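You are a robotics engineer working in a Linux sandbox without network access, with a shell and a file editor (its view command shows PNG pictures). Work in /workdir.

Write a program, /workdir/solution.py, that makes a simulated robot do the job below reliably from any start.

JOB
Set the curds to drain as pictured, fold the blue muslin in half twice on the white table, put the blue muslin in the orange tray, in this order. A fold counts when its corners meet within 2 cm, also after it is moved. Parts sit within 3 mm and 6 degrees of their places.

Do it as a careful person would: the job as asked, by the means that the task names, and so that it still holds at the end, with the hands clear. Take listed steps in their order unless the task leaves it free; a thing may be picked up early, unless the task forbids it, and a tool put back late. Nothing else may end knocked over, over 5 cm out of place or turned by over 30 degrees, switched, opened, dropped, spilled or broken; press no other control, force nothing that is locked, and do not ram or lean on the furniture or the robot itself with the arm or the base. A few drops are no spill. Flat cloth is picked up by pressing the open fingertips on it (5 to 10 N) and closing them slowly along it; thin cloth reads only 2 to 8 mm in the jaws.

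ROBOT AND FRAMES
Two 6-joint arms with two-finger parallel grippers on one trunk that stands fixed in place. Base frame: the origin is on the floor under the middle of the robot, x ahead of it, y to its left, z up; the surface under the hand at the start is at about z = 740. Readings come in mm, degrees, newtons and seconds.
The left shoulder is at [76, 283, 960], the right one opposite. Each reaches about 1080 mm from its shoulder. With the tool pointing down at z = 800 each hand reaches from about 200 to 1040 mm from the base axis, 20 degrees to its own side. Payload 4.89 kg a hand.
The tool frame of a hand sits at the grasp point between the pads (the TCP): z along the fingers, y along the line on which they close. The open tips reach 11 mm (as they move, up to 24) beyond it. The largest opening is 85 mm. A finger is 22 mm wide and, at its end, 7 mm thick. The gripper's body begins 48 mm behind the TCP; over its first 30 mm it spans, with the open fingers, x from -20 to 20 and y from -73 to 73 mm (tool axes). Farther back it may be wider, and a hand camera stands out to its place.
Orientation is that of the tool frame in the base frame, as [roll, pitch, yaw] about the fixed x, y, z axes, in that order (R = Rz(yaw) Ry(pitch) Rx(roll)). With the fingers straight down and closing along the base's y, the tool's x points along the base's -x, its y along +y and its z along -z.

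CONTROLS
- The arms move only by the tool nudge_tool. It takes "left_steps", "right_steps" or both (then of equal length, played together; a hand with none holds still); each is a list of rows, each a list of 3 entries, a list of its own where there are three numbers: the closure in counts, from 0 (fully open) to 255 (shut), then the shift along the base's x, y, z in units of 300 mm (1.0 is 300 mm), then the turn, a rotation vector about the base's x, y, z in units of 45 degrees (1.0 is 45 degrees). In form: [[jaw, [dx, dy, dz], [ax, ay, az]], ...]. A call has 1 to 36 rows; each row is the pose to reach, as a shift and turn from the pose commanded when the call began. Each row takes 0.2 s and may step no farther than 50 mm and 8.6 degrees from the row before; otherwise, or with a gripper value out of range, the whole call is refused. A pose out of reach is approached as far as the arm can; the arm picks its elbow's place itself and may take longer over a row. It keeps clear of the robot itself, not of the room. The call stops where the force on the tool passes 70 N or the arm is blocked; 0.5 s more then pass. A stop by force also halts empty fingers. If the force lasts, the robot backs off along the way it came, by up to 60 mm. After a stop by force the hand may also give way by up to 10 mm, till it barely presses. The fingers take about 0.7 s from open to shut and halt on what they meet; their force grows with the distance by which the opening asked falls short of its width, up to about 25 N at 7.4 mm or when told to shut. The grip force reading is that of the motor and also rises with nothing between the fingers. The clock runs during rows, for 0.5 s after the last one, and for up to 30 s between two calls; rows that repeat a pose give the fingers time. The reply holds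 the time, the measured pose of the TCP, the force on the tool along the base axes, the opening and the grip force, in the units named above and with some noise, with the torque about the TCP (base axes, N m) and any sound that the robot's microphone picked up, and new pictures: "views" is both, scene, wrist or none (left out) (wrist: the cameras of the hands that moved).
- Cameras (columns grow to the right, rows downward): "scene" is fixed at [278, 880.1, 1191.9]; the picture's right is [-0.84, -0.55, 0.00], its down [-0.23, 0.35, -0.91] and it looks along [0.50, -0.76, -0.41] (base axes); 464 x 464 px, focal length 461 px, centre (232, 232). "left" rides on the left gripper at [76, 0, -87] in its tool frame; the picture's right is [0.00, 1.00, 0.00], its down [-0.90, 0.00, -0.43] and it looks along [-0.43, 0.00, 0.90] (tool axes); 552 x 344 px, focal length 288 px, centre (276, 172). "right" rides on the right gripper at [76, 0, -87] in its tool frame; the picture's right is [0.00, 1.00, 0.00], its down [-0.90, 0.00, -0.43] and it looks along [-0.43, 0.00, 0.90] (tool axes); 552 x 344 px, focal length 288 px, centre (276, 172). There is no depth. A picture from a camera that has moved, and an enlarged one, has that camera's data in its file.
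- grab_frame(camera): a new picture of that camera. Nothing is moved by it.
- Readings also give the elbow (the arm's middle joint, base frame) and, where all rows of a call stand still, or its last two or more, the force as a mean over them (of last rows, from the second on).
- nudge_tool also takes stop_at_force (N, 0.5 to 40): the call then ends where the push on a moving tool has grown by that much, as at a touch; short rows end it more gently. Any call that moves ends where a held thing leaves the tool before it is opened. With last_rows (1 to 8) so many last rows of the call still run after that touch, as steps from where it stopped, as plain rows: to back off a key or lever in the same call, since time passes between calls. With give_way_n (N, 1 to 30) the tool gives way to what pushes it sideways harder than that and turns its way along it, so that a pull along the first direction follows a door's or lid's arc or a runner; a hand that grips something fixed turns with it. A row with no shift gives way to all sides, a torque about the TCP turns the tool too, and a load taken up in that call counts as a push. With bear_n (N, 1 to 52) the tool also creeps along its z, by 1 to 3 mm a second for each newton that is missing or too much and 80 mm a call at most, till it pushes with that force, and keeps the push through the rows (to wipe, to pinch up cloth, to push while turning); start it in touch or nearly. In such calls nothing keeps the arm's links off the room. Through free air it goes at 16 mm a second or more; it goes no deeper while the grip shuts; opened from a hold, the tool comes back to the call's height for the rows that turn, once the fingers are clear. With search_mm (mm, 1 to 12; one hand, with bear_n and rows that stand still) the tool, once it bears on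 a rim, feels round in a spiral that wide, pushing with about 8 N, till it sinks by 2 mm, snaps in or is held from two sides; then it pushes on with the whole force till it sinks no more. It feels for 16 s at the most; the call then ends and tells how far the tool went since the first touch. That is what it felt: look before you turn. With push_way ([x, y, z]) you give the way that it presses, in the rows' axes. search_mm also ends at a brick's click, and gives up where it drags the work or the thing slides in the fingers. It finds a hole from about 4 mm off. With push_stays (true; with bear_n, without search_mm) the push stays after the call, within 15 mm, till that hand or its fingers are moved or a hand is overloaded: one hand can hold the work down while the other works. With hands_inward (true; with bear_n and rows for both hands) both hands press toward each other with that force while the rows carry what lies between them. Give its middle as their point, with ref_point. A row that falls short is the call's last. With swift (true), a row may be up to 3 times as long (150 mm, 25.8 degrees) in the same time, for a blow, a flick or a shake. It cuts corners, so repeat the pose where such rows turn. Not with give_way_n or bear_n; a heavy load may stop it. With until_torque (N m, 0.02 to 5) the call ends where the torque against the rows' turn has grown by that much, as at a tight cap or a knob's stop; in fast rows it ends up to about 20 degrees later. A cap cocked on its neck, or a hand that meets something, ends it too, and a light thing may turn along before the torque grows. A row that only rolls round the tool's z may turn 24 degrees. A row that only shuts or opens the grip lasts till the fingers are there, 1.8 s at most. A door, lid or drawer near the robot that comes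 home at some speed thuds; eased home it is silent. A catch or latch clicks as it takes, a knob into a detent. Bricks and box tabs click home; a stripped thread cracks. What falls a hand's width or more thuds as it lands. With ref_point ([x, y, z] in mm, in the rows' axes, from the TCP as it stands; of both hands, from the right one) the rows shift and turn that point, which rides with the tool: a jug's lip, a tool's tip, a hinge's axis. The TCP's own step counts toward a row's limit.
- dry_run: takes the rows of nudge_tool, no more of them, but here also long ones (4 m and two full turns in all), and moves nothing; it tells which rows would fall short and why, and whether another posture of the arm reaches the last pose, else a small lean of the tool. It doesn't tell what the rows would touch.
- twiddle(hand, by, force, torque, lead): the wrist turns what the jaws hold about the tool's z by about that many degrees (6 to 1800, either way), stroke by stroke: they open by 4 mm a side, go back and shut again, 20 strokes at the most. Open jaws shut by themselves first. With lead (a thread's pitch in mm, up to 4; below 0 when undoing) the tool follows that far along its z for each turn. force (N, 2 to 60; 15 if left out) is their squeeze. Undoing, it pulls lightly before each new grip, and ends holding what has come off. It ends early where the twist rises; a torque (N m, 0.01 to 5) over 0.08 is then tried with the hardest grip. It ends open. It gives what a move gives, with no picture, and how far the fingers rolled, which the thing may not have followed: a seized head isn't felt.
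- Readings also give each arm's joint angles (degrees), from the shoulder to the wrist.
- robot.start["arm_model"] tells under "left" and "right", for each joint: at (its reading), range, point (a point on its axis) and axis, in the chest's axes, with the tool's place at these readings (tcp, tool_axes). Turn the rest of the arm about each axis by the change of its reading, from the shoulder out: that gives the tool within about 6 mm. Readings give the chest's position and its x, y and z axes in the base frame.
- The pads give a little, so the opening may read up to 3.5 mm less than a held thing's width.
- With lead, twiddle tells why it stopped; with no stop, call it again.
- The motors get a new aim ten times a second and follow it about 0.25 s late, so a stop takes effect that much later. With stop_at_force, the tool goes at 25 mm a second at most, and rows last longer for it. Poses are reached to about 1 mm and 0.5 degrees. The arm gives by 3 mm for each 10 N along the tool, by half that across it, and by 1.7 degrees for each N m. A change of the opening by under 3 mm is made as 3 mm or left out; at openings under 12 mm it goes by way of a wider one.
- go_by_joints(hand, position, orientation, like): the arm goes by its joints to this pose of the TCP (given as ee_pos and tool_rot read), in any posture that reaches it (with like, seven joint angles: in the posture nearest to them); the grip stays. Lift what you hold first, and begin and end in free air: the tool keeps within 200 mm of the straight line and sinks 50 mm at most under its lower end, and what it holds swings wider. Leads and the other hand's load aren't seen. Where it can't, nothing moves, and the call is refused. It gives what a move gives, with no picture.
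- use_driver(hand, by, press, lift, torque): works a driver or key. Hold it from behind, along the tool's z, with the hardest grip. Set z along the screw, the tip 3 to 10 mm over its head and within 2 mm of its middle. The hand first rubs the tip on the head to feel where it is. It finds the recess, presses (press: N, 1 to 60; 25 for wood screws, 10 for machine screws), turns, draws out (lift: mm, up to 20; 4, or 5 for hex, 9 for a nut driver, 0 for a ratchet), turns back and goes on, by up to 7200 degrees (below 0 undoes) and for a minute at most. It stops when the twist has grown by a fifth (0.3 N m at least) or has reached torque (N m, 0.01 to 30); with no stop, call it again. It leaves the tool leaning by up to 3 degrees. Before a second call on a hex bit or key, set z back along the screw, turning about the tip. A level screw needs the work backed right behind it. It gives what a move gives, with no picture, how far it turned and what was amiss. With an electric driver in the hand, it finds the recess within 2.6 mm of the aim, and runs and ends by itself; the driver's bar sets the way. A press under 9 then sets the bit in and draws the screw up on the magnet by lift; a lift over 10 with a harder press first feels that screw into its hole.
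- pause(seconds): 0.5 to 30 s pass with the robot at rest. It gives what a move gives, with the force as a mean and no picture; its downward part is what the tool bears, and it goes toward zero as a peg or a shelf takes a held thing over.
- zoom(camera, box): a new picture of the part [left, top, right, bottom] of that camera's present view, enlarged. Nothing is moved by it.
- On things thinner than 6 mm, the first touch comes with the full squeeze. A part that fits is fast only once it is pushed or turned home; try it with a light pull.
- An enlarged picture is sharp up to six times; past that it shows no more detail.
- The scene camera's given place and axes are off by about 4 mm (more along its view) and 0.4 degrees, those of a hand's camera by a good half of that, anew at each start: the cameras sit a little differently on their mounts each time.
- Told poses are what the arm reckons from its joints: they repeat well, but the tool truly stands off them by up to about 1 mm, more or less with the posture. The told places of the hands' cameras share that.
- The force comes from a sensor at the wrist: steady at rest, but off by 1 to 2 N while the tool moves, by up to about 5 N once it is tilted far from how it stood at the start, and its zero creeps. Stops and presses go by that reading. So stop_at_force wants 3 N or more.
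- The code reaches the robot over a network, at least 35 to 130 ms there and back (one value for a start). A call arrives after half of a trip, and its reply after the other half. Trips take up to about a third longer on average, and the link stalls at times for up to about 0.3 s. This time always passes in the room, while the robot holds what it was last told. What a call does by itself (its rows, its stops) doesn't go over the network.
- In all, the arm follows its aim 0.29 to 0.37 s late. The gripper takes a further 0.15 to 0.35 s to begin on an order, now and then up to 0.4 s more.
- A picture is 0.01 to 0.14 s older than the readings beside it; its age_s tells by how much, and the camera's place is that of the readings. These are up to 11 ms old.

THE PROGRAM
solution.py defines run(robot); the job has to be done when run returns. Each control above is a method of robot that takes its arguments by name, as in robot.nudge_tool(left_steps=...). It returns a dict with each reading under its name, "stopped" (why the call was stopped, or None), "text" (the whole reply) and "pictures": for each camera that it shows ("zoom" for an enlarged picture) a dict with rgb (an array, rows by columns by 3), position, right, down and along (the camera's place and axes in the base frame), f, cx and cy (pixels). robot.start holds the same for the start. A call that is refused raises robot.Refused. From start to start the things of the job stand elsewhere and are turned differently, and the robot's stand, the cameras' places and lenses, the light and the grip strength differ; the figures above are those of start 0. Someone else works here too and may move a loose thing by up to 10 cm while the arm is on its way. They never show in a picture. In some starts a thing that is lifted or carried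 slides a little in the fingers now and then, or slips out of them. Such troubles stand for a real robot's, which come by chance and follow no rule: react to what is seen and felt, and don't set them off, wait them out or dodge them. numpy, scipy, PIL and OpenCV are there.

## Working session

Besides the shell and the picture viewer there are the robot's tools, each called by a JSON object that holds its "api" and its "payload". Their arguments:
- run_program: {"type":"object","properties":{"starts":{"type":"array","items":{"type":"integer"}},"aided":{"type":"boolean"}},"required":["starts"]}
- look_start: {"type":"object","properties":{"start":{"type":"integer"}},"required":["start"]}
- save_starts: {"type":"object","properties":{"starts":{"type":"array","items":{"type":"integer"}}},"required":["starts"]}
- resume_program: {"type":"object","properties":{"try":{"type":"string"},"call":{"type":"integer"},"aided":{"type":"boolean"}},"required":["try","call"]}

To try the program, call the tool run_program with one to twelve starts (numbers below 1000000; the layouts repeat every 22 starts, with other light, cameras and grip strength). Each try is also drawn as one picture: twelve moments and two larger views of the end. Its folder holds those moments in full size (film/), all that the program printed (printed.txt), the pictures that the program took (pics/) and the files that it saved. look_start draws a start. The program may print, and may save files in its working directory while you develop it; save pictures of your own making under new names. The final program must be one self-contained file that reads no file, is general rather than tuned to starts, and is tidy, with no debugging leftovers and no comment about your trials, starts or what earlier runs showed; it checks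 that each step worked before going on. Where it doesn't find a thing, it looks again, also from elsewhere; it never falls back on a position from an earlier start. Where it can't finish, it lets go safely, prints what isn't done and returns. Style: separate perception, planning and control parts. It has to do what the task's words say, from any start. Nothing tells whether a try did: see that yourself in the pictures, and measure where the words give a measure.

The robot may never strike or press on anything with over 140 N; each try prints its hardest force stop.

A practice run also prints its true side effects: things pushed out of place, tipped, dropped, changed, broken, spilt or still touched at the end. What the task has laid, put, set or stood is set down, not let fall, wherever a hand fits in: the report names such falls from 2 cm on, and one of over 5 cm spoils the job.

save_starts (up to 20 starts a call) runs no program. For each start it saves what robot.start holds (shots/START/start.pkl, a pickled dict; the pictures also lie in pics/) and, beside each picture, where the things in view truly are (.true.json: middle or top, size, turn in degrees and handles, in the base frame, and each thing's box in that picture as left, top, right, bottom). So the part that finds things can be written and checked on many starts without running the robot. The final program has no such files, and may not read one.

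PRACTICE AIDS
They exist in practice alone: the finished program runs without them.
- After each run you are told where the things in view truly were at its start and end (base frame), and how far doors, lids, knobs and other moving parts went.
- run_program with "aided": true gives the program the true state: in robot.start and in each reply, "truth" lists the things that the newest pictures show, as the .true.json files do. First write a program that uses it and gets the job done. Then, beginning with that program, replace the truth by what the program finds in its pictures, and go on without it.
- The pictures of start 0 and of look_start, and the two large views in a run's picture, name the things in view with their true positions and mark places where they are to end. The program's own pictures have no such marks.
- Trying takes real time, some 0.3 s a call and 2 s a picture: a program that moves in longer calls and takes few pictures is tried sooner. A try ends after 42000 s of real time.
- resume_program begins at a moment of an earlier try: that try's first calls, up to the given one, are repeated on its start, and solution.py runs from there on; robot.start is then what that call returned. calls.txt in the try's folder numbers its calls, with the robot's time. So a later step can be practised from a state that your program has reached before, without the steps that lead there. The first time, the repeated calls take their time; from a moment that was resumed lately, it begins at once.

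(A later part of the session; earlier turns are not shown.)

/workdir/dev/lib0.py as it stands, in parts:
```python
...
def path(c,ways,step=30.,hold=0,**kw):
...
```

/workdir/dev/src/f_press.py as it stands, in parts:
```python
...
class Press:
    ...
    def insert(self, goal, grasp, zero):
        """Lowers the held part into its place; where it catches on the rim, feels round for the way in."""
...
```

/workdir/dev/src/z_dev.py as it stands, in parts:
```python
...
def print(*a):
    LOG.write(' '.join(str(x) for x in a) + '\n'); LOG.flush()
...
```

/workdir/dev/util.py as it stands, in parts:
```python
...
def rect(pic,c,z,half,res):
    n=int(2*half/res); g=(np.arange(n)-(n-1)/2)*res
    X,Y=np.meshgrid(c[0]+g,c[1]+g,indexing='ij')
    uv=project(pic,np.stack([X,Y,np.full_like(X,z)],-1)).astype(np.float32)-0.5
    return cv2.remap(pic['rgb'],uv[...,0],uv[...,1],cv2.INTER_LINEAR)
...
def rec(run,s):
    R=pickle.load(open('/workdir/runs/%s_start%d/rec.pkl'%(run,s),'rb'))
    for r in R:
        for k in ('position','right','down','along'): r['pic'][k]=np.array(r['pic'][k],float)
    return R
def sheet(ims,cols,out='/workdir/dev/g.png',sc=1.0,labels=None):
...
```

{"api": "run_program", "payload": {"starts": [0,1,2,3,4,5,6,7,8,9,10,11], "aided": true}}

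```text
start 0: the program ran to its end; ended at 96 s after 59 calls; force stops 0; side effects: none; picture: runs/026_start0/film.png
truly, at the start (base frame, mm): green curd mould middle [851.0, 190.0, 770.0], turned -96.0 degrees; stemmed follower middle [787.0, 323.0, 770.0], turned -85.0 degrees; ring weight middle [772.0, 421.0, 750.0], turned -90.0 degrees; yellow curd mould middle [937.0, 199.0, 770.0], turned -91.0 degrees; stemmed follower middle [772.0, 215.0, 770.0], turned -78.0 degrees; ring weight middle [865.0, 404.0, 750.0], turned -60.0 degrees; red curd mould middle [652.0, 107.0, 770.0], turned -90.0 degrees; stemmed follower middle [888.0, 331.0, 770.0], turned -89.0 degrees; ring weight middle [954.0, 401.0, 750.0], turned -82.0 degrees; pressing bar middle [679.0, 297.0, 746.0], turned -73.0 degrees; blue muslin middle [836.0, -121.0, 740.0], its own corners [[681.0, 38.0, 741.0], [678.0, -265.0, 741.0], [982.0, -273.0, 741.0], [984.0, 29.0, 742.0]], 100% lying open; white table top [950.0, -70.0, 740.0], turned -90.0 degrees; cloth tray top [800.0, -436.0, 744.0], turned -72.0 degrees; orange tray middle [800.0, -436.0, 755.0], turned -72.0 degrees
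truly, at the end (base frame, mm): green curd mould middle [851.0, 190.0, 770.0], turned -96.0 degrees; stemmed follower middle [787.0, 323.0, 770.0], turned -85.0 degrees; ring weight middle [772.0, 421.0, 750.0], turned -90.0 degrees; yellow curd mould middle [937.0, 199.0, 770.0], turned -91.0 degrees; stemmed follower middle [772.0, 215.0, 770.0], turned -78.0 degrees; ring weight middle [865.0, 404.0, 750.0], turned -60.0 degrees; red curd mould middle [652.0, 107.0, 770.0], turned -90.0 degrees; stemmed follower middle [888.0, 331.0, 770.0], turned -89.0 degrees; ring weight middle [954.0, 401.0, 750.0], turned -82.0 degrees; pressing bar middle [679.0, 297.0, 746.0], turned -73.0 degrees; blue muslin middle [649.0, -197.0, 745.0], its own corners [[577.0, -271.0, 744.0], [583.0, -267.0, 739.0], [585.0, -272.0, 734.0], [584.0, -268.0, 744.0]], 27% lying open; white table top [950.0, -70.0, 740.0], turned -90.0 degrees; cloth tray top [800.0, -436.0, 744.0], turned -72.0 degrees; orange tray middle [800.0, -436.0, 755.0], turned -72.0 degrees

start 1: the program ran to its end; ended at 108 s after 59 calls; force stops 0; side effects: none; picture: runs/026_start1/film.png
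truly, at the start (base frame, mm): green curd mould middle [849.0, 198.0, 770.0], turned -85.0 degrees; stemmed follower middle [720.0, 286.0, 770.0], turned -89.0 degrees; ring weight middle [759.0, 383.0, 750.0], turned -80.0 degrees; yellow curd mould middle [942.0, 202.0, 770.0], turned -111.0 degrees; stemmed follower middle [790.0, 273.0, 770.0], turned -89.0 degrees; ring weight middle [845.0, 362.0, 750.0], turned -90.0 degrees; red curd mould middle [758.0, 185.0, 770.0], turned -64.0 degrees; stemmed follower middle [916.0, 291.0, 770.0], turned -80.0 degrees; ring weight middle [954.0, 367.0, 750.0], turned -109.0 degrees; pressing bar middle [657.0, 266.0, 746.0], turned -92.0 degrees; blue muslin middle [836.0, -121.0, 740.0], its own corners [[681.0, 38.0, 741.0], [678.0, -265.0, 741.0], [982.0, -273.0, 741.0], [984.0, 29.0, 742.0]], 100% lying open; white table top [950.0, -70.0, 740.0], turned -90.0 degrees; cloth tray top [919.0, -432.0, 744.0], turned -94.0 degrees
truly, at the end (base frame, mm): green curd mould middle [849.0, 198.0, 770.0], turned -85.0 degrees; stemmed follower middle [720.0, 286.0, 770.0], turned -89.0 degrees; ring weight middle [759.0, 383.0, 750.0], turned -80.0 degrees; yellow curd mould middle [942.0, 202.0, 770.0], turned -111.0 degrees; stemmed follower middle [790.0, 273.0, 770.0], turned -89.0 degrees; ring weight middle [845.0, 362.0, 750.0], turned -90.0 degrees; red curd mould middle [758.0, 185.0, 770.0], turned -64.0 degrees; stemmed follower middle [916.0, 291.0, 770.0], turned -80.0 degrees; ring weight middle [954.0, 367.0, 750.0], turned -109.0 degrees; pressing bar middle [657.0, 266.0, 746.0], turned -92.0 degrees; blue muslin middle [656.0, -208.0, 746.0], its own corners [[573.0, -267.0, 743.0], [576.0,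 -260.0, 739.0], [575.0, -265.0, 736.0], [581.0, -267.0, 744.0]], 26% lying open; white table top [950.0, -70.0, 740.0], turned -90.0 degrees; cloth tray top [919.0, -432.0, 744.0], turned -94.0 degrees

start 2: the program ran to its end; ended at 103 s after 59 calls; force stops 0; side effects: none; picture: runs/026_start2/film.png
truly, at the start (base frame, mm): green curd mould middle [851.0, 185.0, 770.0], turned -101.0 degrees; stemmed follower middle [767.0, 240.0, 770.0], turned -111.0 degrees; ring weight middle [766.0, 361.0, 750.0], turned -80.0 degrees; yellow curd mould middle [939.0, 213.0, 770.0], turned -82.0 degrees; stemmed follower middle [842.0, 299.0, 770.0], turned -86.0 degrees; ring weight middle [844.0, 393.0, 750.0], turned -66.0 degrees; red curd mould middle [676.0, 99.0, 770.0], turned -75.0 degrees; stemmed follower middle [952.0, 295.0, 770.0], turned -97.0 degrees; ring weight middle [936.0, 370.0, 750.0], turned -78.0 degrees; pressing bar middle [689.0, 309.0, 746.0], turned -84.0 degrees; blue muslin middle [836.0, -121.0, 740.0], its own corners [[681.0, 38.0, 741.0], [678.0, -265.0, 741.0], [982.0, -273.0, 741.0], [984.0, 29.0, 742.0]], 100% lying open; white table top [950.0, -70.0, 740.0], turned -90.0 degrees; cloth tray top [947.0, -468.0, 744.0], turned -124.0 degrees
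truly, at the end (base frame, mm): green curd mould middle [851.0, 185.0, 770.0], turned -101.0 degrees; stemmed follower middle [767.0, 240.0, 770.0], turned -111.0 degrees; ring weight middle [766.0, 361.0, 750.0], turned -80.0 degrees; yellow curd mould middle [939.0, 213.0, 770.0], turned -82.0 degrees; stemmed follower middle [842.0, 299.0, 770.0], turned -86.0 degrees; ring weight middle [844.0, 393.0, 750.0], turned -66.0 degrees; red curd mould middle [676.0, 99.0, 770.0], turned -75.0 degrees; stemmed follower middle [952.0, 295.0, 770.0], turned -97.0 degrees; ring weight middle [936.0, 370.0, 750.0], turned -78.0 degrees; pressing bar middle [689.0, 309.0, 746.0], turned -84.0 degrees; blue muslin middle [654.0, -198.0, 746.0], its own corners [[584.0, -268.0, 753.0], [586.0, -267.0, 740.0], [587.0, -271.0, 739.0], [588.0, -268.0, 756.0]], 26% lying open; white table top [950.0, -70.0, 740.0], turned -90.0 degrees; cloth tray top [947.0, -468.0, 744.0], turned -124.0 degrees

start 3: the program ran to its end; ended at 122 s after 59 calls; force stops 0; side effects: none; picture: runs/026_start3/film.png
truly, at the start (base frame, mm): green curd mould middle [847.0, 181.0, 770.0], turned -78.0 degrees; stemmed follower middle [749.0, 284.0, 770.0], turned -84.0 degrees; ring weight middle [766.0, 387.0, 750.0], turned -63.0 degrees; yellow curd mould middle [938.0, 202.0, 770.0], turned -104.0 degrees; stemmed follower middle [874.0, 311.0, 770.0], turned -86.0 degrees; ring weight middle [855.0, 408.0, 750.0], turned -119.0 degrees; red curd mould middle [752.0, 192.0, 770.0], turned -90.0 degrees; stemmed follower middle [1021.0, 283.0, 770.0], turned -80.0 degrees; ring weight middle [956.0, 383.0, 750.0], turned -77.0 degrees; pressing bar middle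 [682.0, 245.0, 746.0], turned -85.0 degrees; blue muslin middle [836.0, -121.0, 740.0], its own corners [[681.0, 38.0, 741.0], [678.0, -265.0, 741.0], [982.0, -273.0, 741.0], [984.0, 29.0, 742.0]], 100% lying open; white table top [950.0, -70.0, 740.0], turned -90.0 degrees; cloth tray top [867.0, -447.0, 744.0], turned -114.0 degrees; old wedge middle [717.0, 764.0, 752.0], turned 10.0 degrees; mustard portion middle [600.0, 765.0, 752.0], turned -90.0 degrees
truly, at the end (base frame, mm): green curd mould middle [847.0, 181.0, 770.0], turned -78.0 degrees; stemmed follower middle [749.0, 284.0, 770.0], turned -84.0 degrees; ring weight middle [766.0, 387.0, 750.0], turned -63.0 degrees; yellow curd mould middle [938.0, 202.0, 770.0], turned -104.0 degrees; stemmed follower middle [874.0, 311.0, 770.0], turned -86.0 degrees; ring weight middle [855.0, 408.0, 750.0], turned -119.0 degrees; red curd mould middle [752.0, 192.0, 770.0], turned -90.0 degrees; stemmed follower middle [1021.0, 283.0, 770.0], turned -80.0 degrees; ring weight middle [956.0, 383.0, 750.0], turned -77.0 degrees; pressing bar middle [682.0, 245.0, 746.0], turned -85.0 degrees; blue muslin middle [657.0, -209.0, 745.0], its own corners [[582.0, -286.0, 736.0], [581.0, -260.0, 738.0], [582.0, -263.0, 735.0], [592.0, -288.0, 741.0]], 27% lying open; white table top [950.0, -70.0, 740.0], turned -90.0 degrees; cloth tray top [867.0, -447.0, 744.0], turned -114.0 degrees; orange tray middle [867.0, -447.0, 755.0], turned -114.0 degrees

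start 4: the program ran to its end; ended at 103 s after 59 calls; force stops 0; side effects: none; picture: runs/026_start4/film.png
truly, at the start (base frame, mm): green curd mould middle [850.0, 182.0, 770.0], turned -93.0 degrees; stemmed follower middle [752.0, 331.0, 770.0], turned -62.0 degrees; ring weight middle [841.0, 433.0, 750.0], turned -109.0 degrees; yellow curd mould middle [941.0, 187.0, 770.0], turned -105.0 degrees; stemmed follower middle [855.0, 262.0, 770.0], turned -91.0 degrees; ring weight middle [864.0, 361.0, 750.0], turned -74.0 degrees; red curd mould middle [765.0, 194.0, 770.0], turned -88.0 degrees; stemmed follower middle [945.0, 280.0, 770.0], turned -70.0 degrees; ring weight middle [970.0, 400.0, 750.0], turned -108.0 degrees; pressing bar middle [661.0, 228.0, 746.0], turned -76.0 degrees; blue muslin middle [836.0, -121.0, 740.0], its own corners [[681.0, 38.0, 741.0], [678.0, -265.0, 741.0], [982.0, -273.0, 741.0], [984.0, 30.0, 742.0]], 100% lying open; white table top [950.0, -70.0, 740.0], turned -90.0 degrees; cloth tray top [872.0, -462.0, 744.0], turned -65.0 degrees
truly, at the end (base frame, mm): green curd mould middle [850.0, 182.0, 770.0], turned -93.0 degrees; stemmed follower middle [752.0, 331.0, 770.0], turned -62.0 degrees; ring weight middle [841.0, 433.0, 750.0], turned -109.0 degrees; yellow curd mould middle [941.0, 187.0, 770.0], turned -105.0 degrees; stemmed follower middle [855.0, 262.0, 770.0], turned -91.0 degrees; ring weight middle [864.0, 361.0, 750.0], turned -74.0 degrees; red curd mould middle [765.0, 194.0, 770.0], turned -88.0 degrees; stemmed follower middle [945.0, 280.0, 770.0], turned -70.0 degrees; ring weight middle [970.0, 400.0, 750.0], turned -108.0 degrees; pressing bar middle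 [661.0, 228.0, 746.0], turned -76.0 degrees; blue muslin middle [654.0, -200.0, 746.0], its own corners [[583.0, -268.0, 748.0], [584.0, -263.0, 741.0], [585.0, -267.0, 734.0], [589.0, -271.0, 753.0]], 26% lying open; white table top [950.0, -70.0, 740.0], turned -90.0 degrees; cloth tray top [872.0, -462.0, 744.0], turned -65.0 degrees; orange tray middle [872.0, -462.0, 755.0], turned -65.0 degrees

start 5: the program ran to its end; ended at 106 s after 59 calls; force stops 0; side effects: none; picture: runs/026_start5/film.png
truly, at the start (base frame, mm): green curd mould middle [851.0, 174.0, 770.0], turned -85.0 degrees; stemmed follower middle [766.0, 305.0, 770.0], turned -88.0 degrees; ring weight middle [817.0, 431.0, 750.0], turned -87.0 degrees; yellow curd mould middle [956.0, 181.0, 770.0], turned -68.0 degrees; stemmed follower middle [853.0, 277.0, 770.0], turned -88.0 degrees; ring weight middle [877.0, 357.0, 750.0], turned -95.0 degrees; red curd mould middle [756.0, 189.0, 770.0], turned -116.0 degrees; stemmed follower middle [937.0, 280.0, 770.0], turned -80.0 degrees; ring weight middle [957.0, 356.0, 750.0], turned -86.0 degrees; pressing bar middle [651.0, 303.0, 746.0], turned -95.0 degrees; blue muslin middle [836.0, -121.0, 740.0], its own corners [[681.0, 38.0, 741.0], [678.0, -265.0, 741.0], [982.0, -273.0, 741.0], [984.0, 29.0, 742.0]], 100% lying open; white table top [950.0, -70.0, 740.0], turned -90.0 degrees; cloth tray top [883.0, -441.0, 744.0], turned -122.0 degrees; orange tray middle [883.0, -441.0, 755.0], turned -122.0 degrees
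truly, at the end (base frame, mm): green curd mould middle [851.0, 174.0, 770.0], turned -85.0 degrees; stemmed follower middle [766.0, 305.0, 770.0], turned -88.0 degrees; ring weight middle [817.0, 431.0, 750.0], turned -87.0 degrees; yellow curd mould middle [956.0, 181.0, 770.0], turned -68.0 degrees; stemmed follower middle [853.0, 277.0, 770.0], turned -88.0 degrees; ring weight middle [877.0, 357.0, 750.0], turned -95.0 degrees; red curd mould middle [756.0, 189.0, 770.0], turned -116.0 degrees; stemmed follower middle [937.0, 280.0, 770.0], turned -80.0 degrees; ring weight middle [957.0, 356.0, 750.0], turned -86.0 degrees; pressing bar middle [651.0, 303.0, 746.0], turned -95.0 degrees; blue muslin middle [657.0, -196.0, 745.0], its own corners [[583.0, -272.0, 747.0], [585.0, -246.0, 740.0], [586.0, -257.0, 738.0], [589.0, -273.0, 750.0]], 26% lying open; white table top [950.0, -70.0, 740.0], turned -90.0 degrees; cloth tray top [883.0, -441.0, 744.0], turned -122.0 degrees; orange tray middle [883.0, -441.0, 755.0], turned -122.0 degrees

start 6: the program ran to its end; ended at 96 s after 59 calls; force stops 0; side effects: none; picture: runs/026_start6/film.png
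truly, at the start (base frame, mm): green curd mould middle [840.0, 195.0, 770.0], turned -87.0 degrees; stemmed follower middle [778.0, 302.0, 770.0], turned -106.0 degrees; ring weight middle [783.0, 402.0, 750.0], turned -92.0 degrees; yellow curd mould middle [949.0, 184.0, 770.0], turned -100.0 degrees; stemmed follower middle [878.0, 339.0, 770.0], turned -91.0 degrees; ring weight middle [867.0, 416.0, 750.0], turned -71.0 degrees; red curd mould middle [761.0, 195.0, 770.0], turned -80.0 degrees; stemmed follower middle [938.0, 259.0, 770.0], turned -90.0 degrees; ring weight middle [962.0, 377.0, 750.0], turned -114.0 degrees; pressing bar middle [661.0, 225.0, 746.0], turned -87.0 degrees; blue muslin middle [836.0, -121.0, 740.0], its own corners [[681.0, 38.0, 741.0], [678.0, -265.0, 741.0], [982.0, -273.0, 741.0], [984.0, 29.0, 742.0]], 100% lying open; white table top [950.0, -70.0, 740.0], turned -90.0 degrees; cloth tray top [820.0, -440.0, 744.0], turned -105.0 degrees; mustard portion middle [600.0, 765.0, 752.0], turned -90.0 degrees
truly, at the end (base frame, mm): green curd mould middle [840.0, 195.0, 770.0], turned -87.0 degrees; stemmed follower middle [778.0, 302.0, 770.0], turned -106.0 degrees; ring weight middle [783.0, 402.0, 750.0], turned -92.0 degrees; yellow curd mould middle [949.0, 184.0, 770.0], turned -100.0 degrees; stemmed follower middle [878.0, 339.0, 770.0], turned -91.0 degrees; ring weight middle [867.0, 416.0, 750.0], turned -71.0 degrees; red curd mould middle [761.0, 195.0, 770.0], turned -80.0 degrees; stemmed follower middle [938.0, 259.0, 770.0], turned -90.0 degrees; ring weight middle [962.0, 377.0, 750.0], turned -114.0 degrees; pressing bar middle [661.0, 225.0, 746.0], turned -87.0 degrees; blue muslin middle [635.0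, -190.0, 744.0], its own corners [[586.0, -273.0, 739.0], [596.0, -291.0, 741.0], [597.0, -294.0, 740.0], [593.0, -269.0, 743.0]], 28% lying open; white table top [950.0, -70.0, 740.0], turned -90.0 degrees; cloth tray top [820.0, -440.0, 744.0], turned -105.0 degrees; orange tray middle [820.0, -440.0, 755.0], turned -105.0 degrees

start 7: the program ran to its end; ended at 99 s after 59 calls; force stops 0; side effects: none; picture: runs/026_start7/film.png
truly, at the start (base frame, mm): green curd mould middle [847.0, 216.0, 770.0], turned -88.0 degrees; stemmed follower middle [755.0, 280.0, 770.0], turned -100.0 degrees; ring weight middle [864.0, 441.0, 750.0], turned -77.0 degrees; yellow curd mould middle [936.0, 212.0, 770.0], turned -105.0 degrees; stemmed follower middle [857.0, 341.0, 770.0], turned -81.0 degrees; ring weight middle [756.0, 361.0, 750.0], turned -81.0 degrees; red curd mould middle [660.0, 95.0, 770.0], turned -75.0 degrees; stemmed follower middle [1011.0, 325.0, 770.0], turned -99.0 degrees; ring weight middle [921.0, 378.0, 750.0], turned -90.0 degrees; pressing bar middle [686.0, 258.0, 746.0], turned -93.0 degrees; blue muslin middle [836.0, -121.0, 740.0], its own corners [[681.0, 38.0, 741.0], [678.0, -265.0, 741.0], [982.0, -273.0, 741.0], [984.0, 29.0, 742.0]], 100% lying open; white table top [950.0, -70.0, 740.0], turned -90.0 degrees; cloth tray top [937.0, -432.0, 744.0], turned -76.0 degrees
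truly, at the end (base frame, mm): green curd mould middle [847.0, 216.0, 770.0], turned -88.0 degrees; stemmed follower middle [755.0, 280.0, 770.0], turned -100.0 degrees; ring weight middle [864.0, 441.0, 750.0], turned -77.0 degrees; yellow curd mould middle [936.0, 212.0, 770.0], turned -105.0 degrees; stemmed follower middle [857.0, 341.0, 770.0], turned -81.0 degrees; ring weight middle [756.0, 361.0, 750.0], turned -81.0 degrees; red curd mould middle [660.0, 95.0, 770.0], turned -75.0 degrees; stemmed follower middle [1011.0, 325.0, 770.0], turned -99.0 degrees; ring weight middle [921.0, 378.0, 750.0], turned -90.0 degrees; pressing bar middle [686.0, 258.0, 746.0], turned -93.0 degrees; blue muslin middle [656.0, -205.0, 746.0], its own corners [[569.0, -269.0, 742.0], [594.0, -266.0, 741.0], [595.0, -271.0, 741.0], [578.0, -272.0, 744.0]], 29% lying open; white table top [950.0, -70.0, 740.0], turned -90.0 degrees; cloth tray top [937.0, -432.0, 744.0], turned -76.0 degrees

start 8: the program ran to its end; ended at 106 s after 59 calls; force stops 0; side effects: none; picture: runs/026_start8/film.png
truly, at the start (base frame, mm): green curd mould middle [840.0, 215.0, 770.0], turned -90.0 degrees; stemmed follower middle [771.0, 309.0, 770.0], turned -79.0 degrees; ring weight middle [791.0, 405.0, 750.0], turned -107.0 degrees; yellow curd mould middle [938.0, 185.0, 770.0], turned -110.0 degrees; stemmed follower middle [854.0, 304.0, 770.0], turned -89.0 degrees; ring weight middle [855.0, 388.0, 750.0], turned -91.0 degrees; red curd mould middle [752.0, 208.0, 770.0], turned -106.0 degrees; stemmed follower middle [962.0, 296.0, 770.0], turned -91.0 degrees; ring weight middle [929.0, 385.0, 750.0], turned -115.0 degrees; pressing bar middle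 [666.0, 274.0, 746.0], turned -93.0 degrees; blue muslin middle [836.0, -121.0, 740.0], its own corners [[681.0, 38.0, 741.0], [678.0, -265.0, 741.0], [982.0, -273.0, 741.0], [984.0, 29.0, 742.0]], 100% lying open; white table top [950.0, -70.0, 740.0], turned -90.0 degrees; cloth tray top [786.0, -426.0, 744.0], turned -103.0 degrees; old wedge middle [717.0, 764.0, 752.0], turned 10.0 degrees
truly, at the end (base frame, mm): green curd mould middle [840.0, 215.0, 770.0], turned -90.0 degrees; stemmed follower middle [771.0, 309.0, 770.0], turned -79.0 degrees; ring weight middle [791.0, 405.0, 750.0], turned -107.0 degrees; yellow curd mould middle [938.0, 185.0, 770.0], turned -110.0 degrees; stemmed follower middle [854.0, 304.0, 770.0], turned -89.0 degrees; ring weight middle [855.0, 388.0, 750.0], turned -91.0 degrees; red curd mould middle [752.0, 208.0, 770.0], turned -106.0 degrees; stemmed follower middle [962.0, 296.0, 770.0], turned -91.0 degrees; ring weight middle [929.0, 385.0, 750.0], turned -115.0 degrees; pressing bar middle [666.0, 274.0, 746.0], turned -93.0 degrees; blue muslin middle [657.0, -204.0, 746.0], its own corners [[583.0, -274.0, 751.0], [583.0, -260.0, 740.0], [584.0, -266.0, 735.0], [586.0, -275.0, 759.0]], 26% lying open; white table top [950.0, -70.0, 740.0], turned -90.0 degrees; cloth tray top [786.0, -426.0, 744.0], turned -103.0 degrees; orange tray middle [786.0, -426.0, 755.0], turned -103.0 degrees

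start 9: the program ran to its end; ended at 112 s after 65 calls; force stops 0; side effects: none; picture: runs/026_start9/film.png
truly, at the start (base frame, mm): green curd mould middle [847.0, 211.0, 770.0], turned -101.0 degrees; stemmed follower middle [758.0, 229.0, 770.0], turned -94.0 degrees; ring weight middle [883.0, 439.0, 750.0], turned -85.0 degrees; yellow curd mould middle [959.0, 184.0, 770.0], turned -78.0 degrees; stemmed follower middle [819.0, 326.0, 770.0], turned -100.0 degrees; ring weight middle [807.0, 405.0, 750.0], turned -82.0 degrees; red curd mould middle [663.0, 91.0, 770.0], turned -89.0 degrees; stemmed follower middle [960.0, 285.0, 770.0], turned -85.0 degrees; ring weight middle [920.0, 363.0, 750.0], turned -70.0 degrees; pressing bar middle [657.0, 274.0, 746.0], turned -100.0 degrees; blue muslin middle [836.0, -121.0, 740.0], its own corners [[681.0, 38.0, 741.0], [678.0, -265.0, 741.0], [982.0, -273.0, 741.0], [984.0, 29.0, 742.0]], 100% lying open; white table top [950.0, -70.0, 740.0], turned -90.0 degrees; cloth tray top [873.0, -448.0, 744.0], turned -76.0 degrees; mustard portion middle [600.0, 765.0, 752.0], turned -90.0 degrees
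truly, at the end (base frame, mm): green curd mould middle [847.0, 211.0, 770.0], turned -101.0 degrees; stemmed follower middle [758.0, 229.0, 770.0], turned -94.0 degrees; ring weight middle [883.0, 439.0, 750.0], turned -85.0 degrees; yellow curd mould middle [959.0, 184.0, 770.0], turned -78.0 degrees; stemmed follower middle [819.0, 326.0, 770.0], turned -100.0 degrees; ring weight middle [807.0, 405.0, 750.0], turned -82.0 degrees; red curd mould middle [663.0, 91.0, 770.0], turned -89.0 degrees; stemmed follower middle [960.0, 285.0, 770.0], turned -85.0 degrees; ring weight middle [920.0, 363.0, 750.0], turned -70.0 degrees; pressing bar middle [657.0, 274.0, 746.0], turned -100.0 degrees; blue muslin middle [645.0, -195.0, 744.0], its own corners [[584.0, -273.0, 737.0], [588.0, -278.0, 738.0], [588.0, -283.0, 737.0], [584.0, -267.0, 744.0]], 28% lying open; white table top [950.0, -70.0, 740.0], turned -90.0 degrees; cloth tray top [873.0, -448.0, 744.0], turned -76.0 degrees; orange tray middle [873.0, -448.0, 755.0], turned -76.0 degrees

start 10: the program ran to its end; ended at 107 s after 60 calls; force stops 0; side effects: none; picture: runs/026_start10/film.png
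truly, at the start (base frame, mm): green curd mould middle [854.0, 186.0, 770.0], turned -90.0 degrees; stemmed follower middle [781.0, 291.0, 770.0], turned -109.0 degrees; ring weight middle [848.0, 442.0, 750.0], turned -80.0 degrees; yellow curd mould middle [950.0, 187.0, 770.0], turned -105.0 degrees; stemmed follower middle [861.0, 289.0, 770.0], turned -99.0 degrees; ring weight middle [783.0, 366.0, 750.0], turned -81.0 degrees; red curd mould middle [755.0, 205.0, 770.0], turned -89.0 degrees; stemmed follower middle [955.0, 281.0, 770.0], turned -83.0 degrees; ring weight middle [957.0, 375.0, 750.0], turned -82.0 degrees; pressing bar middle [634.0, 242.0, 746.0], turned -91.0 degrees; blue muslin middle [836.0, -121.0, 740.0], its own corners [[681.0, 38.0, 741.0], [678.0, -265.0, 741.0], [982.0, -273.0, 741.0], [984.0, 29.0, 742.0]], 100% lying open; white table top [950.0, -70.0, 740.0], turned -90.0 degrees; cloth tray top [800.0, -442.0, 744.0], turned -120.0 degrees
truly, at the end (base frame, mm): green curd mould middle [854.0, 186.0, 770.0], turned -90.0 degrees; stemmed follower middle [781.0, 291.0, 770.0], turned -109.0 degrees; ring weight middle [848.0, 442.0, 750.0], turned -80.0 degrees; yellow curd mould middle [950.0, 187.0, 770.0], turned -105.0 degrees; stemmed follower middle [861.0, 289.0, 770.0], turned -99.0 degrees; ring weight middle [783.0, 366.0, 750.0], turned -81.0 degrees; red curd mould middle [755.0, 205.0, 770.0], turned -89.0 degrees; stemmed follower middle [955.0, 281.0, 770.0], turned -83.0 degrees; ring weight middle [957.0, 375.0, 750.0], turned -82.0 degrees; pressing bar middle [634.0, 242.0, 746.0], turned -91.0 degrees; blue muslin middle [650.0, -196.0, 743.0], its own corners [[582.0, -272.0, 735.0], [585.0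, -270.0, 736.0], [586.0, -273.0, 734.0], [583.0, -268.0, 744.0]], 28% lying open; white table top [950.0, -70.0, 740.0], turned -90.0 degrees; cloth tray top [800.0, -442.0, 744.0], turned -120.0 degrees; orange tray middle [800.0, -442.0, 755.0], turned -120.0 degrees

start 11: the program ran to its end; ended at 105 s after 62 calls; force stops 0; side effects: none; picture: runs/026_start11/film.png
truly, at the start (base frame, mm): green curd mould middle [847.0, 177.0, 770.0], turned -102.0 degrees; stemmed follower middle [771.0, 298.0, 770.0], turned -83.0 degrees; ring weight middle [823.0, 436.0, 750.0], turned -67.0 degrees; yellow curd mould middle [931.0, 188.0, 770.0], turned -95.0 degrees; stemmed follower middle [854.0, 266.0, 770.0], turned -86.0 degrees; ring weight middle [760.0, 368.0, 750.0], turned -81.0 degrees; red curd mould middle [752.0, 218.0, 770.0], turned -98.0 degrees; stemmed follower middle [957.0, 306.0, 770.0], turned -71.0 degrees; ring weight middle [950.0, 411.0, 750.0], turned -82.0 degrees; pressing bar middle [665.0, 287.0, 746.0], turned -103.0 degrees; blue muslin middle [836.0, -121.0, 740.0], its own corners [[681.0, 38.0, 741.0], [678.0, -265.0, 741.0], [982.0, -273.0, 741.0], [984.0, 29.0, 742.0]], 100% lying open; white table top [950.0, -70.0, 740.0], turned -90.0 degrees; cloth tray top [846.0, -437.0, 744.0], turned -125.0 degrees
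truly, at the end (base frame, mm): green curd mould middle [847.0, 177.0, 770.0], turned -102.0 degrees; ring weight middle [823.0, 436.0, 750.0], turned -67.0 degrees; yellow curd mould middle [931.0, 188.0, 770.0], turned -95.0 degrees; stemmed follower middle [854.0, 266.0, 770.0], turned -86.0 degrees; ring weight middle [760.0, 368.0, 750.0], turned -81.0 degrees; red curd mould middle [752.0, 218.0, 770.0], turned -98.0 degrees; stemmed follower middle [957.0, 306.0, 770.0], turned -71.0 degrees; pressing bar middle [665.0, 287.0, 746.0], turned -103.0 degrees; blue muslin middle [655.0, -210.0, 745.0], its own corners [[574.0, -265.0, 742.0], [579.0, -262.0, 738.0], [580.0, -267.0, 735.0], [583.0, -274.0, 742.0]], 26% lying open; white table top [950.0, -70.0, 740.0], turned -90.0 degrees; cloth tray top [846.0, -437.0, 744.0], turned -125.0 degrees; orange tray middle [846.0, -437.0, 755.0], turned -125.0 degrees
```

```bash
cd /workdir && cat > dev/c1.py <<'E'
import sys,glob,re; sys.path.insert(0,'/workdir/dev')
from util import *
run=sys.argv[1]; ims=[];lab=[]
for d in sorted(glob.glob('/workdir/runs/%s_start*'%run),key=lambda s:int(s.split('start')[1])):
    s=int(d.split('start')[1])
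    q=[r for r in rec(run,s) if r['tag']=='folded']
    if len(q)>1: ims.append(rect(q[-1]['pic'],(660,-205),748,115,0.8)); lab.append(s)
    L=open(d+'/log.txt').read().split('\n')
    i=[k for k,l in enumerate(L) if l.startswith('NOTE clampA')]
    if not i: continue
    out=[]
    for l in L[i[0]:]:
        if l.startswith('NOTE arc'): break
        m=re.match(r'#\d+ \S+ left \[(.*?)\] \[.*?\] F \[(.*?)\] w (\S+) (\S+)',l)
        if m and float(m[3])<15: out.append('F(%s) w%s/%s'%(','.join('%d'%round(float(x)) for x in m[2].split(',')),m[3],int(float(m[4]))))
    print(s,' | '.join(out))
sheet(ims,4,labels=lab)
E
cat > dev/c2.py <<'E'
import sys,glob,re; sys.path.insert(0,'/workdir/dev')
from util import *
run=sys.argv[1]; ims=[];lab=[]
for s in map(int,sys.argv[2].split(',')):
    q=[r for r in rec(run,s) if r['tag'].startswith('g ')]
    q=q[-5:]
    for r in q: im=r['pic']['rgb']; f=260/im.shape[1]; ims.append(cv2.resize(im,None,fx=f,fy=f,interpolation=cv2.INTER_AREA)); lab.append('%d %s %.1f'%(s,r['tag'][2:],r['opening']))
sheet(ims,5,out='/workdir/dev/h.png',labels=lab)
E
python3 dev/st.py 026 fold1,pinchB,mid,open,fold2 | sed 's/| fold1[^|]*//'; python3 dev/c1.py 026; python3 dev/c2.py 026 0,1,2,3,4,8
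```

```text
0: {} | pinchB B+(4,0) w7.9 | B+(5,-4) | B+(4,-2) | open *22* e(0,0,18) | fold2 *13* e(-4,0,8) B(-17,-4) dA(-7,-3,0) dB(-2,5,5)
1: {} | pinchB B+(4,1) w2.0 | B+(5,-6) | B+(6,-5) | open *21* e(6,-6,18) | fold2 *10* e(2,-4,6) B(-26,-4) dA(-8,0,-1) dB(1,5,3)
2: {yaw=-45, slide=0, slack=5, slack_end=3, opening=44.0} | pinchB B+(2,6) w2.4 | B+(2,2) | B+(2,2) | open *19* e(0,1,18) | fold2 *17* e(0,1,15) B(-14,-2) dA(-4,0,-3) dB(-1,4,1)
3: {yaw=-45, slide=0, slack=5, slack_end=3, opening=44.0} | pinchB B+(2,8) w2.0 | B+(2,6) | B+(2,6) | open *22* e(2,-10,18) | fold2 *30* e(6,-26,2) B(-20,-4) dA(-10,2,-5) dB(-1,3,3)
4: {yaw=-45, slide=0, slack=5, slack_end=3, opening=36.0, gap=-12} | pinchB B+(1,4) w2.0 | B+(2,2) | B+(2,2) | open *24* e(2,-4,18) | fold2 *20* e(2,-4,13) B(-16,-4) dA(-6,3,-5) dB(-1,4,7)
5: {yaw=-45, slide=0, slack=5, slack_end=3, opening=36.0, gap=-12, share=0} | pinchB B+(6,11) w3.6 | B+(6,16) | B+(6,16) | open *30* e(0,-22,13) | fold2 *29* e(0,-21,10) B(-16,-2) dA(-6,1,-3) dB(-1,11,2)
6: {gap=-9, opening=32.0} | pinchB B+(2,2) w2.1 | B+(11,-18) | B+(14,-25) | open *34* e(-8,25,17) | fold2 *25* e(-7,22,0) B(-4,0) dA(-7,-4,-4) dB(-1,3,1)
7: {gap=-9, opening=32.0, share=0} | pinchB B+(12,5) w1.7 | B+(14,-2) | B+(14,-2) | open *23* e(-12,-4,15) | fold2 *26* e(-21,-2,2) B(-6,0) dA(-9,3,-2) dB(-1,5,0)
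8: {yaw=-62, slide=0, slack=0, slack_end=0, opening=36.0} | pinchB B+(2,3) w2.3 | B+(3,2) | B+(4,2) | open *27* e(2,-12,20) | fold2 *26* e(1,-12,18) B(-18,-4) dA(-3,1,-8) dB(-1,6,5)
9: {opening=30.0} | <ying again: the muslin's crease is not in the hand> | pinchB B+(2,0) w1.9 | B+(4,-8) | B+(4,-13) | open *26* e(-2,12,18) | fold2 *18* e(-4,10,3) B(-13,-4) dA(0,-6,-7) dB(0,5,1)
10: {lift=50, inset=20, slide=0} | pinchB B+(2,0) w2.4 | B+(3,-6) | B+(2,-5) | open *25* e(0,4,20) | fold2 *12* e(-3,2,4) B(-16,-6) dA(-1,-4,-9) dB(-1,3,2)
11: {lift=50, inset=16, slide=0, opening=34.0} | pinchB B+(2,3) w9.6 | B+(2,-2) | B+(-1,3) | open *29* e(6,-7,22) | fold2 *13* e(-1,-5,6) B(-22,-4) dA(-9,9,0) dB(-1,5,3)
0 F(0,3,7) w7.9/14 | F(-2,1,0) w2.0/24 | F(-3,-1,1) w2.0/24
1 F(-2,3,7) w2.0/28 | F(-2,0,0) w1.7/29 | F(-4,-2,0) w2.0/28
2 F(1,1,6) w2.4/11 | F(-2,0,0) w2.4/12 | F(-1,0,0) w2.4/11
3 F(0,1,5) w2.0/21 | F(-2,0,0) w2.0/21 | F(-3,0,2) w2.4/21
4 F(2,1,5) w2.0/27 | F(-1,1,0) w2.0/27 | F(-1,0,1) w2.0/27
5 F(-2,1,7) w3.6/3 | F(-4,0,0) w1.6/32 | F(-2,0,1) w2.0/32
6 F(0,2,6) w2.1/2 | F(0,0,0) w0.0/26 | F(0,0,0) w0.0/26
7 F(2,1,6) w1.7/31 | F(-1,1,-1) w1.7/30 | F(-1,0,1) w1.7/31
8 F(2,1,6) w2.3/12 | F(-2,1,0) w2.3/11 | F(-3,0,0) w2.3/26
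9 F(0,1,7) w0.7/0 | F(-2,2,6) w1.9/6 | F(0,0,0) w1.5/6 | F(-1,0,1) w1.5/6
10 F(0,2,8) w2.4/11 | F(0,0,0) w2.4/11 | F(-2,-1,1) w2.4/11
11 F(-4,3,8) w9.6/19 | F(-2,1,1) w9.3/19 | F(-3,0,2) w9.6/19
```

View /workdir/dev/g.png

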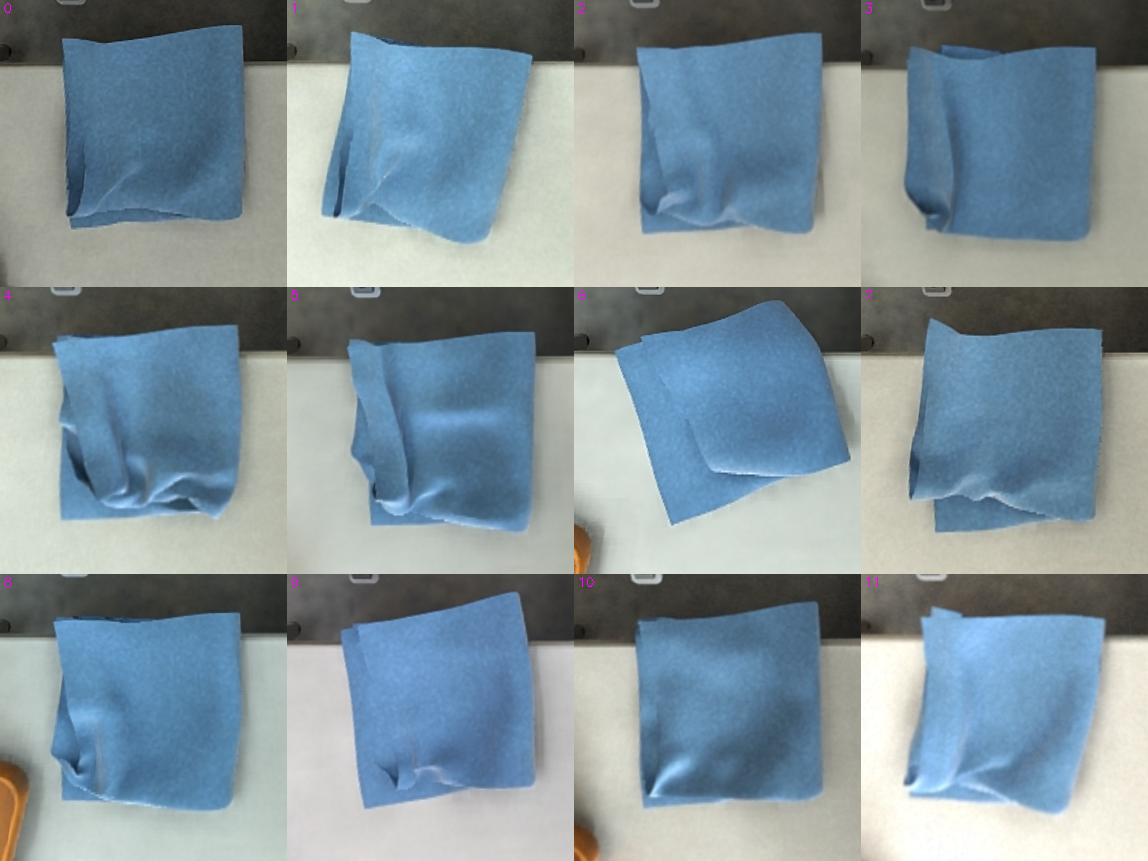

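View /workdir/dev/h.png

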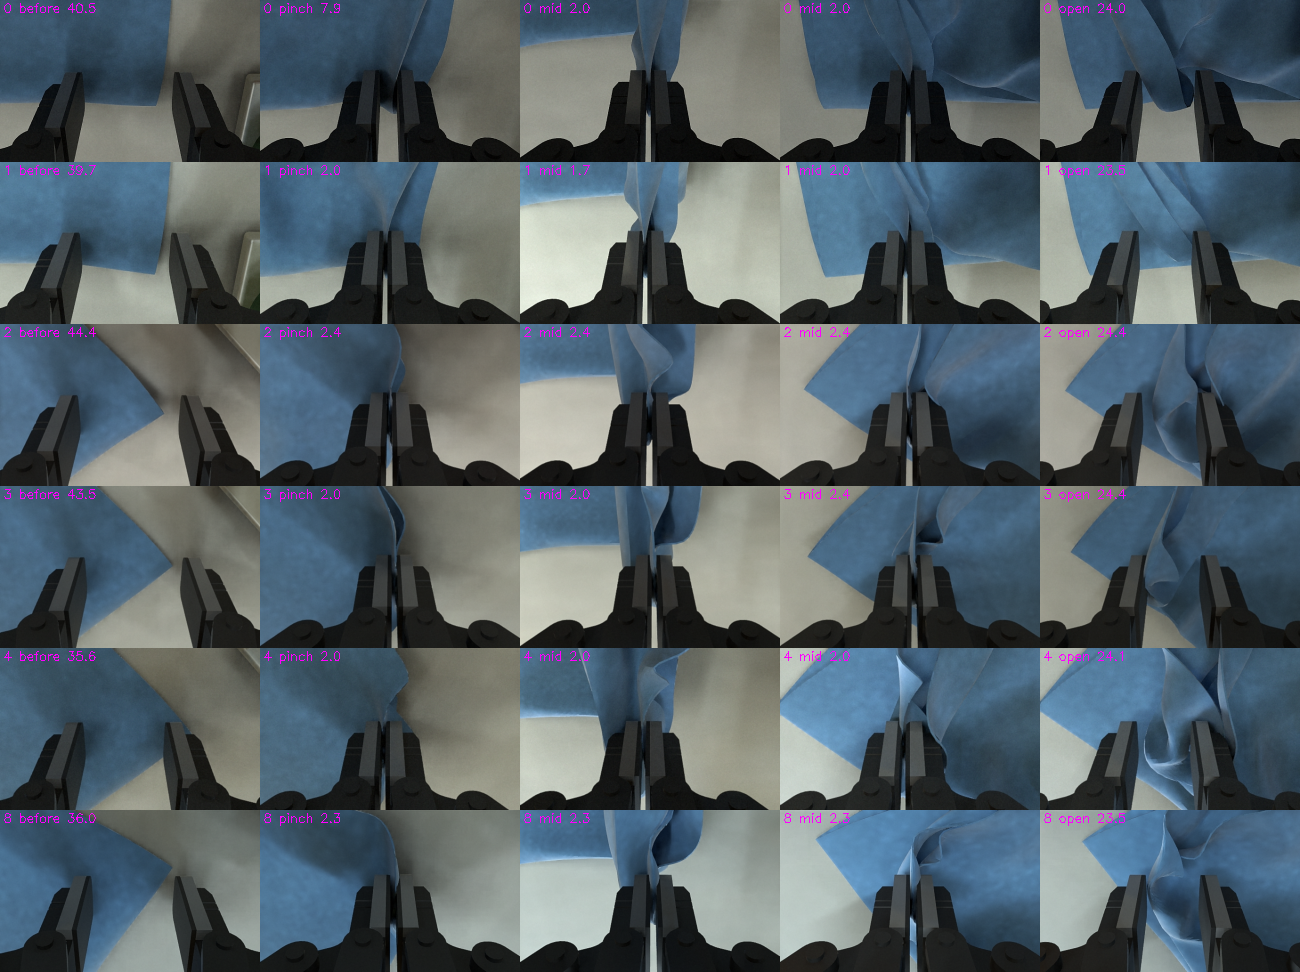

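```bash
cd /workdir && python3 dev/c2.py 026 7,9,10,11; grep -A12 "NOTE clampA" runs/026_start10/log.txt | cut -c1-170 | grep '^#'
```

```text
#41 78.6 right [589.3, 9.1, 800.9] [-124.2, 25.7, -106.3] F [0.2, 0.6, 5.9] w 2.0 28.7  
#42 81.2 left [718.8, 9.6, 768.0] [-179.9, 0.0, 179.8] F [0.6, -0.4, -0.2] w 40.0 0.1  
#44 82.9 left [719.1, 9.2, 763.4] [-179.5, 0.0, 179.8] F [-0.7, 0.3, 6.5] w 40.0 0.3  
#45 86.1 left [719.5, -12.1, 765.6] [-179.7, 0.2, 179.8] F [-0.4, 1.8, 7.9] w 2.4 11.5  
#47 89.8 left [707.8, -109.2, 849.3] [179.9, -0.2, -179.7] F [-0.5, 0.1, 0.2] w 2.4 11.3  
#47 89.8 right [578.0, -109.3, 870.3] [171.7, 59.8, 170.4] F [0.1, 1.2, 5.8] w 2.0 29.1  
```

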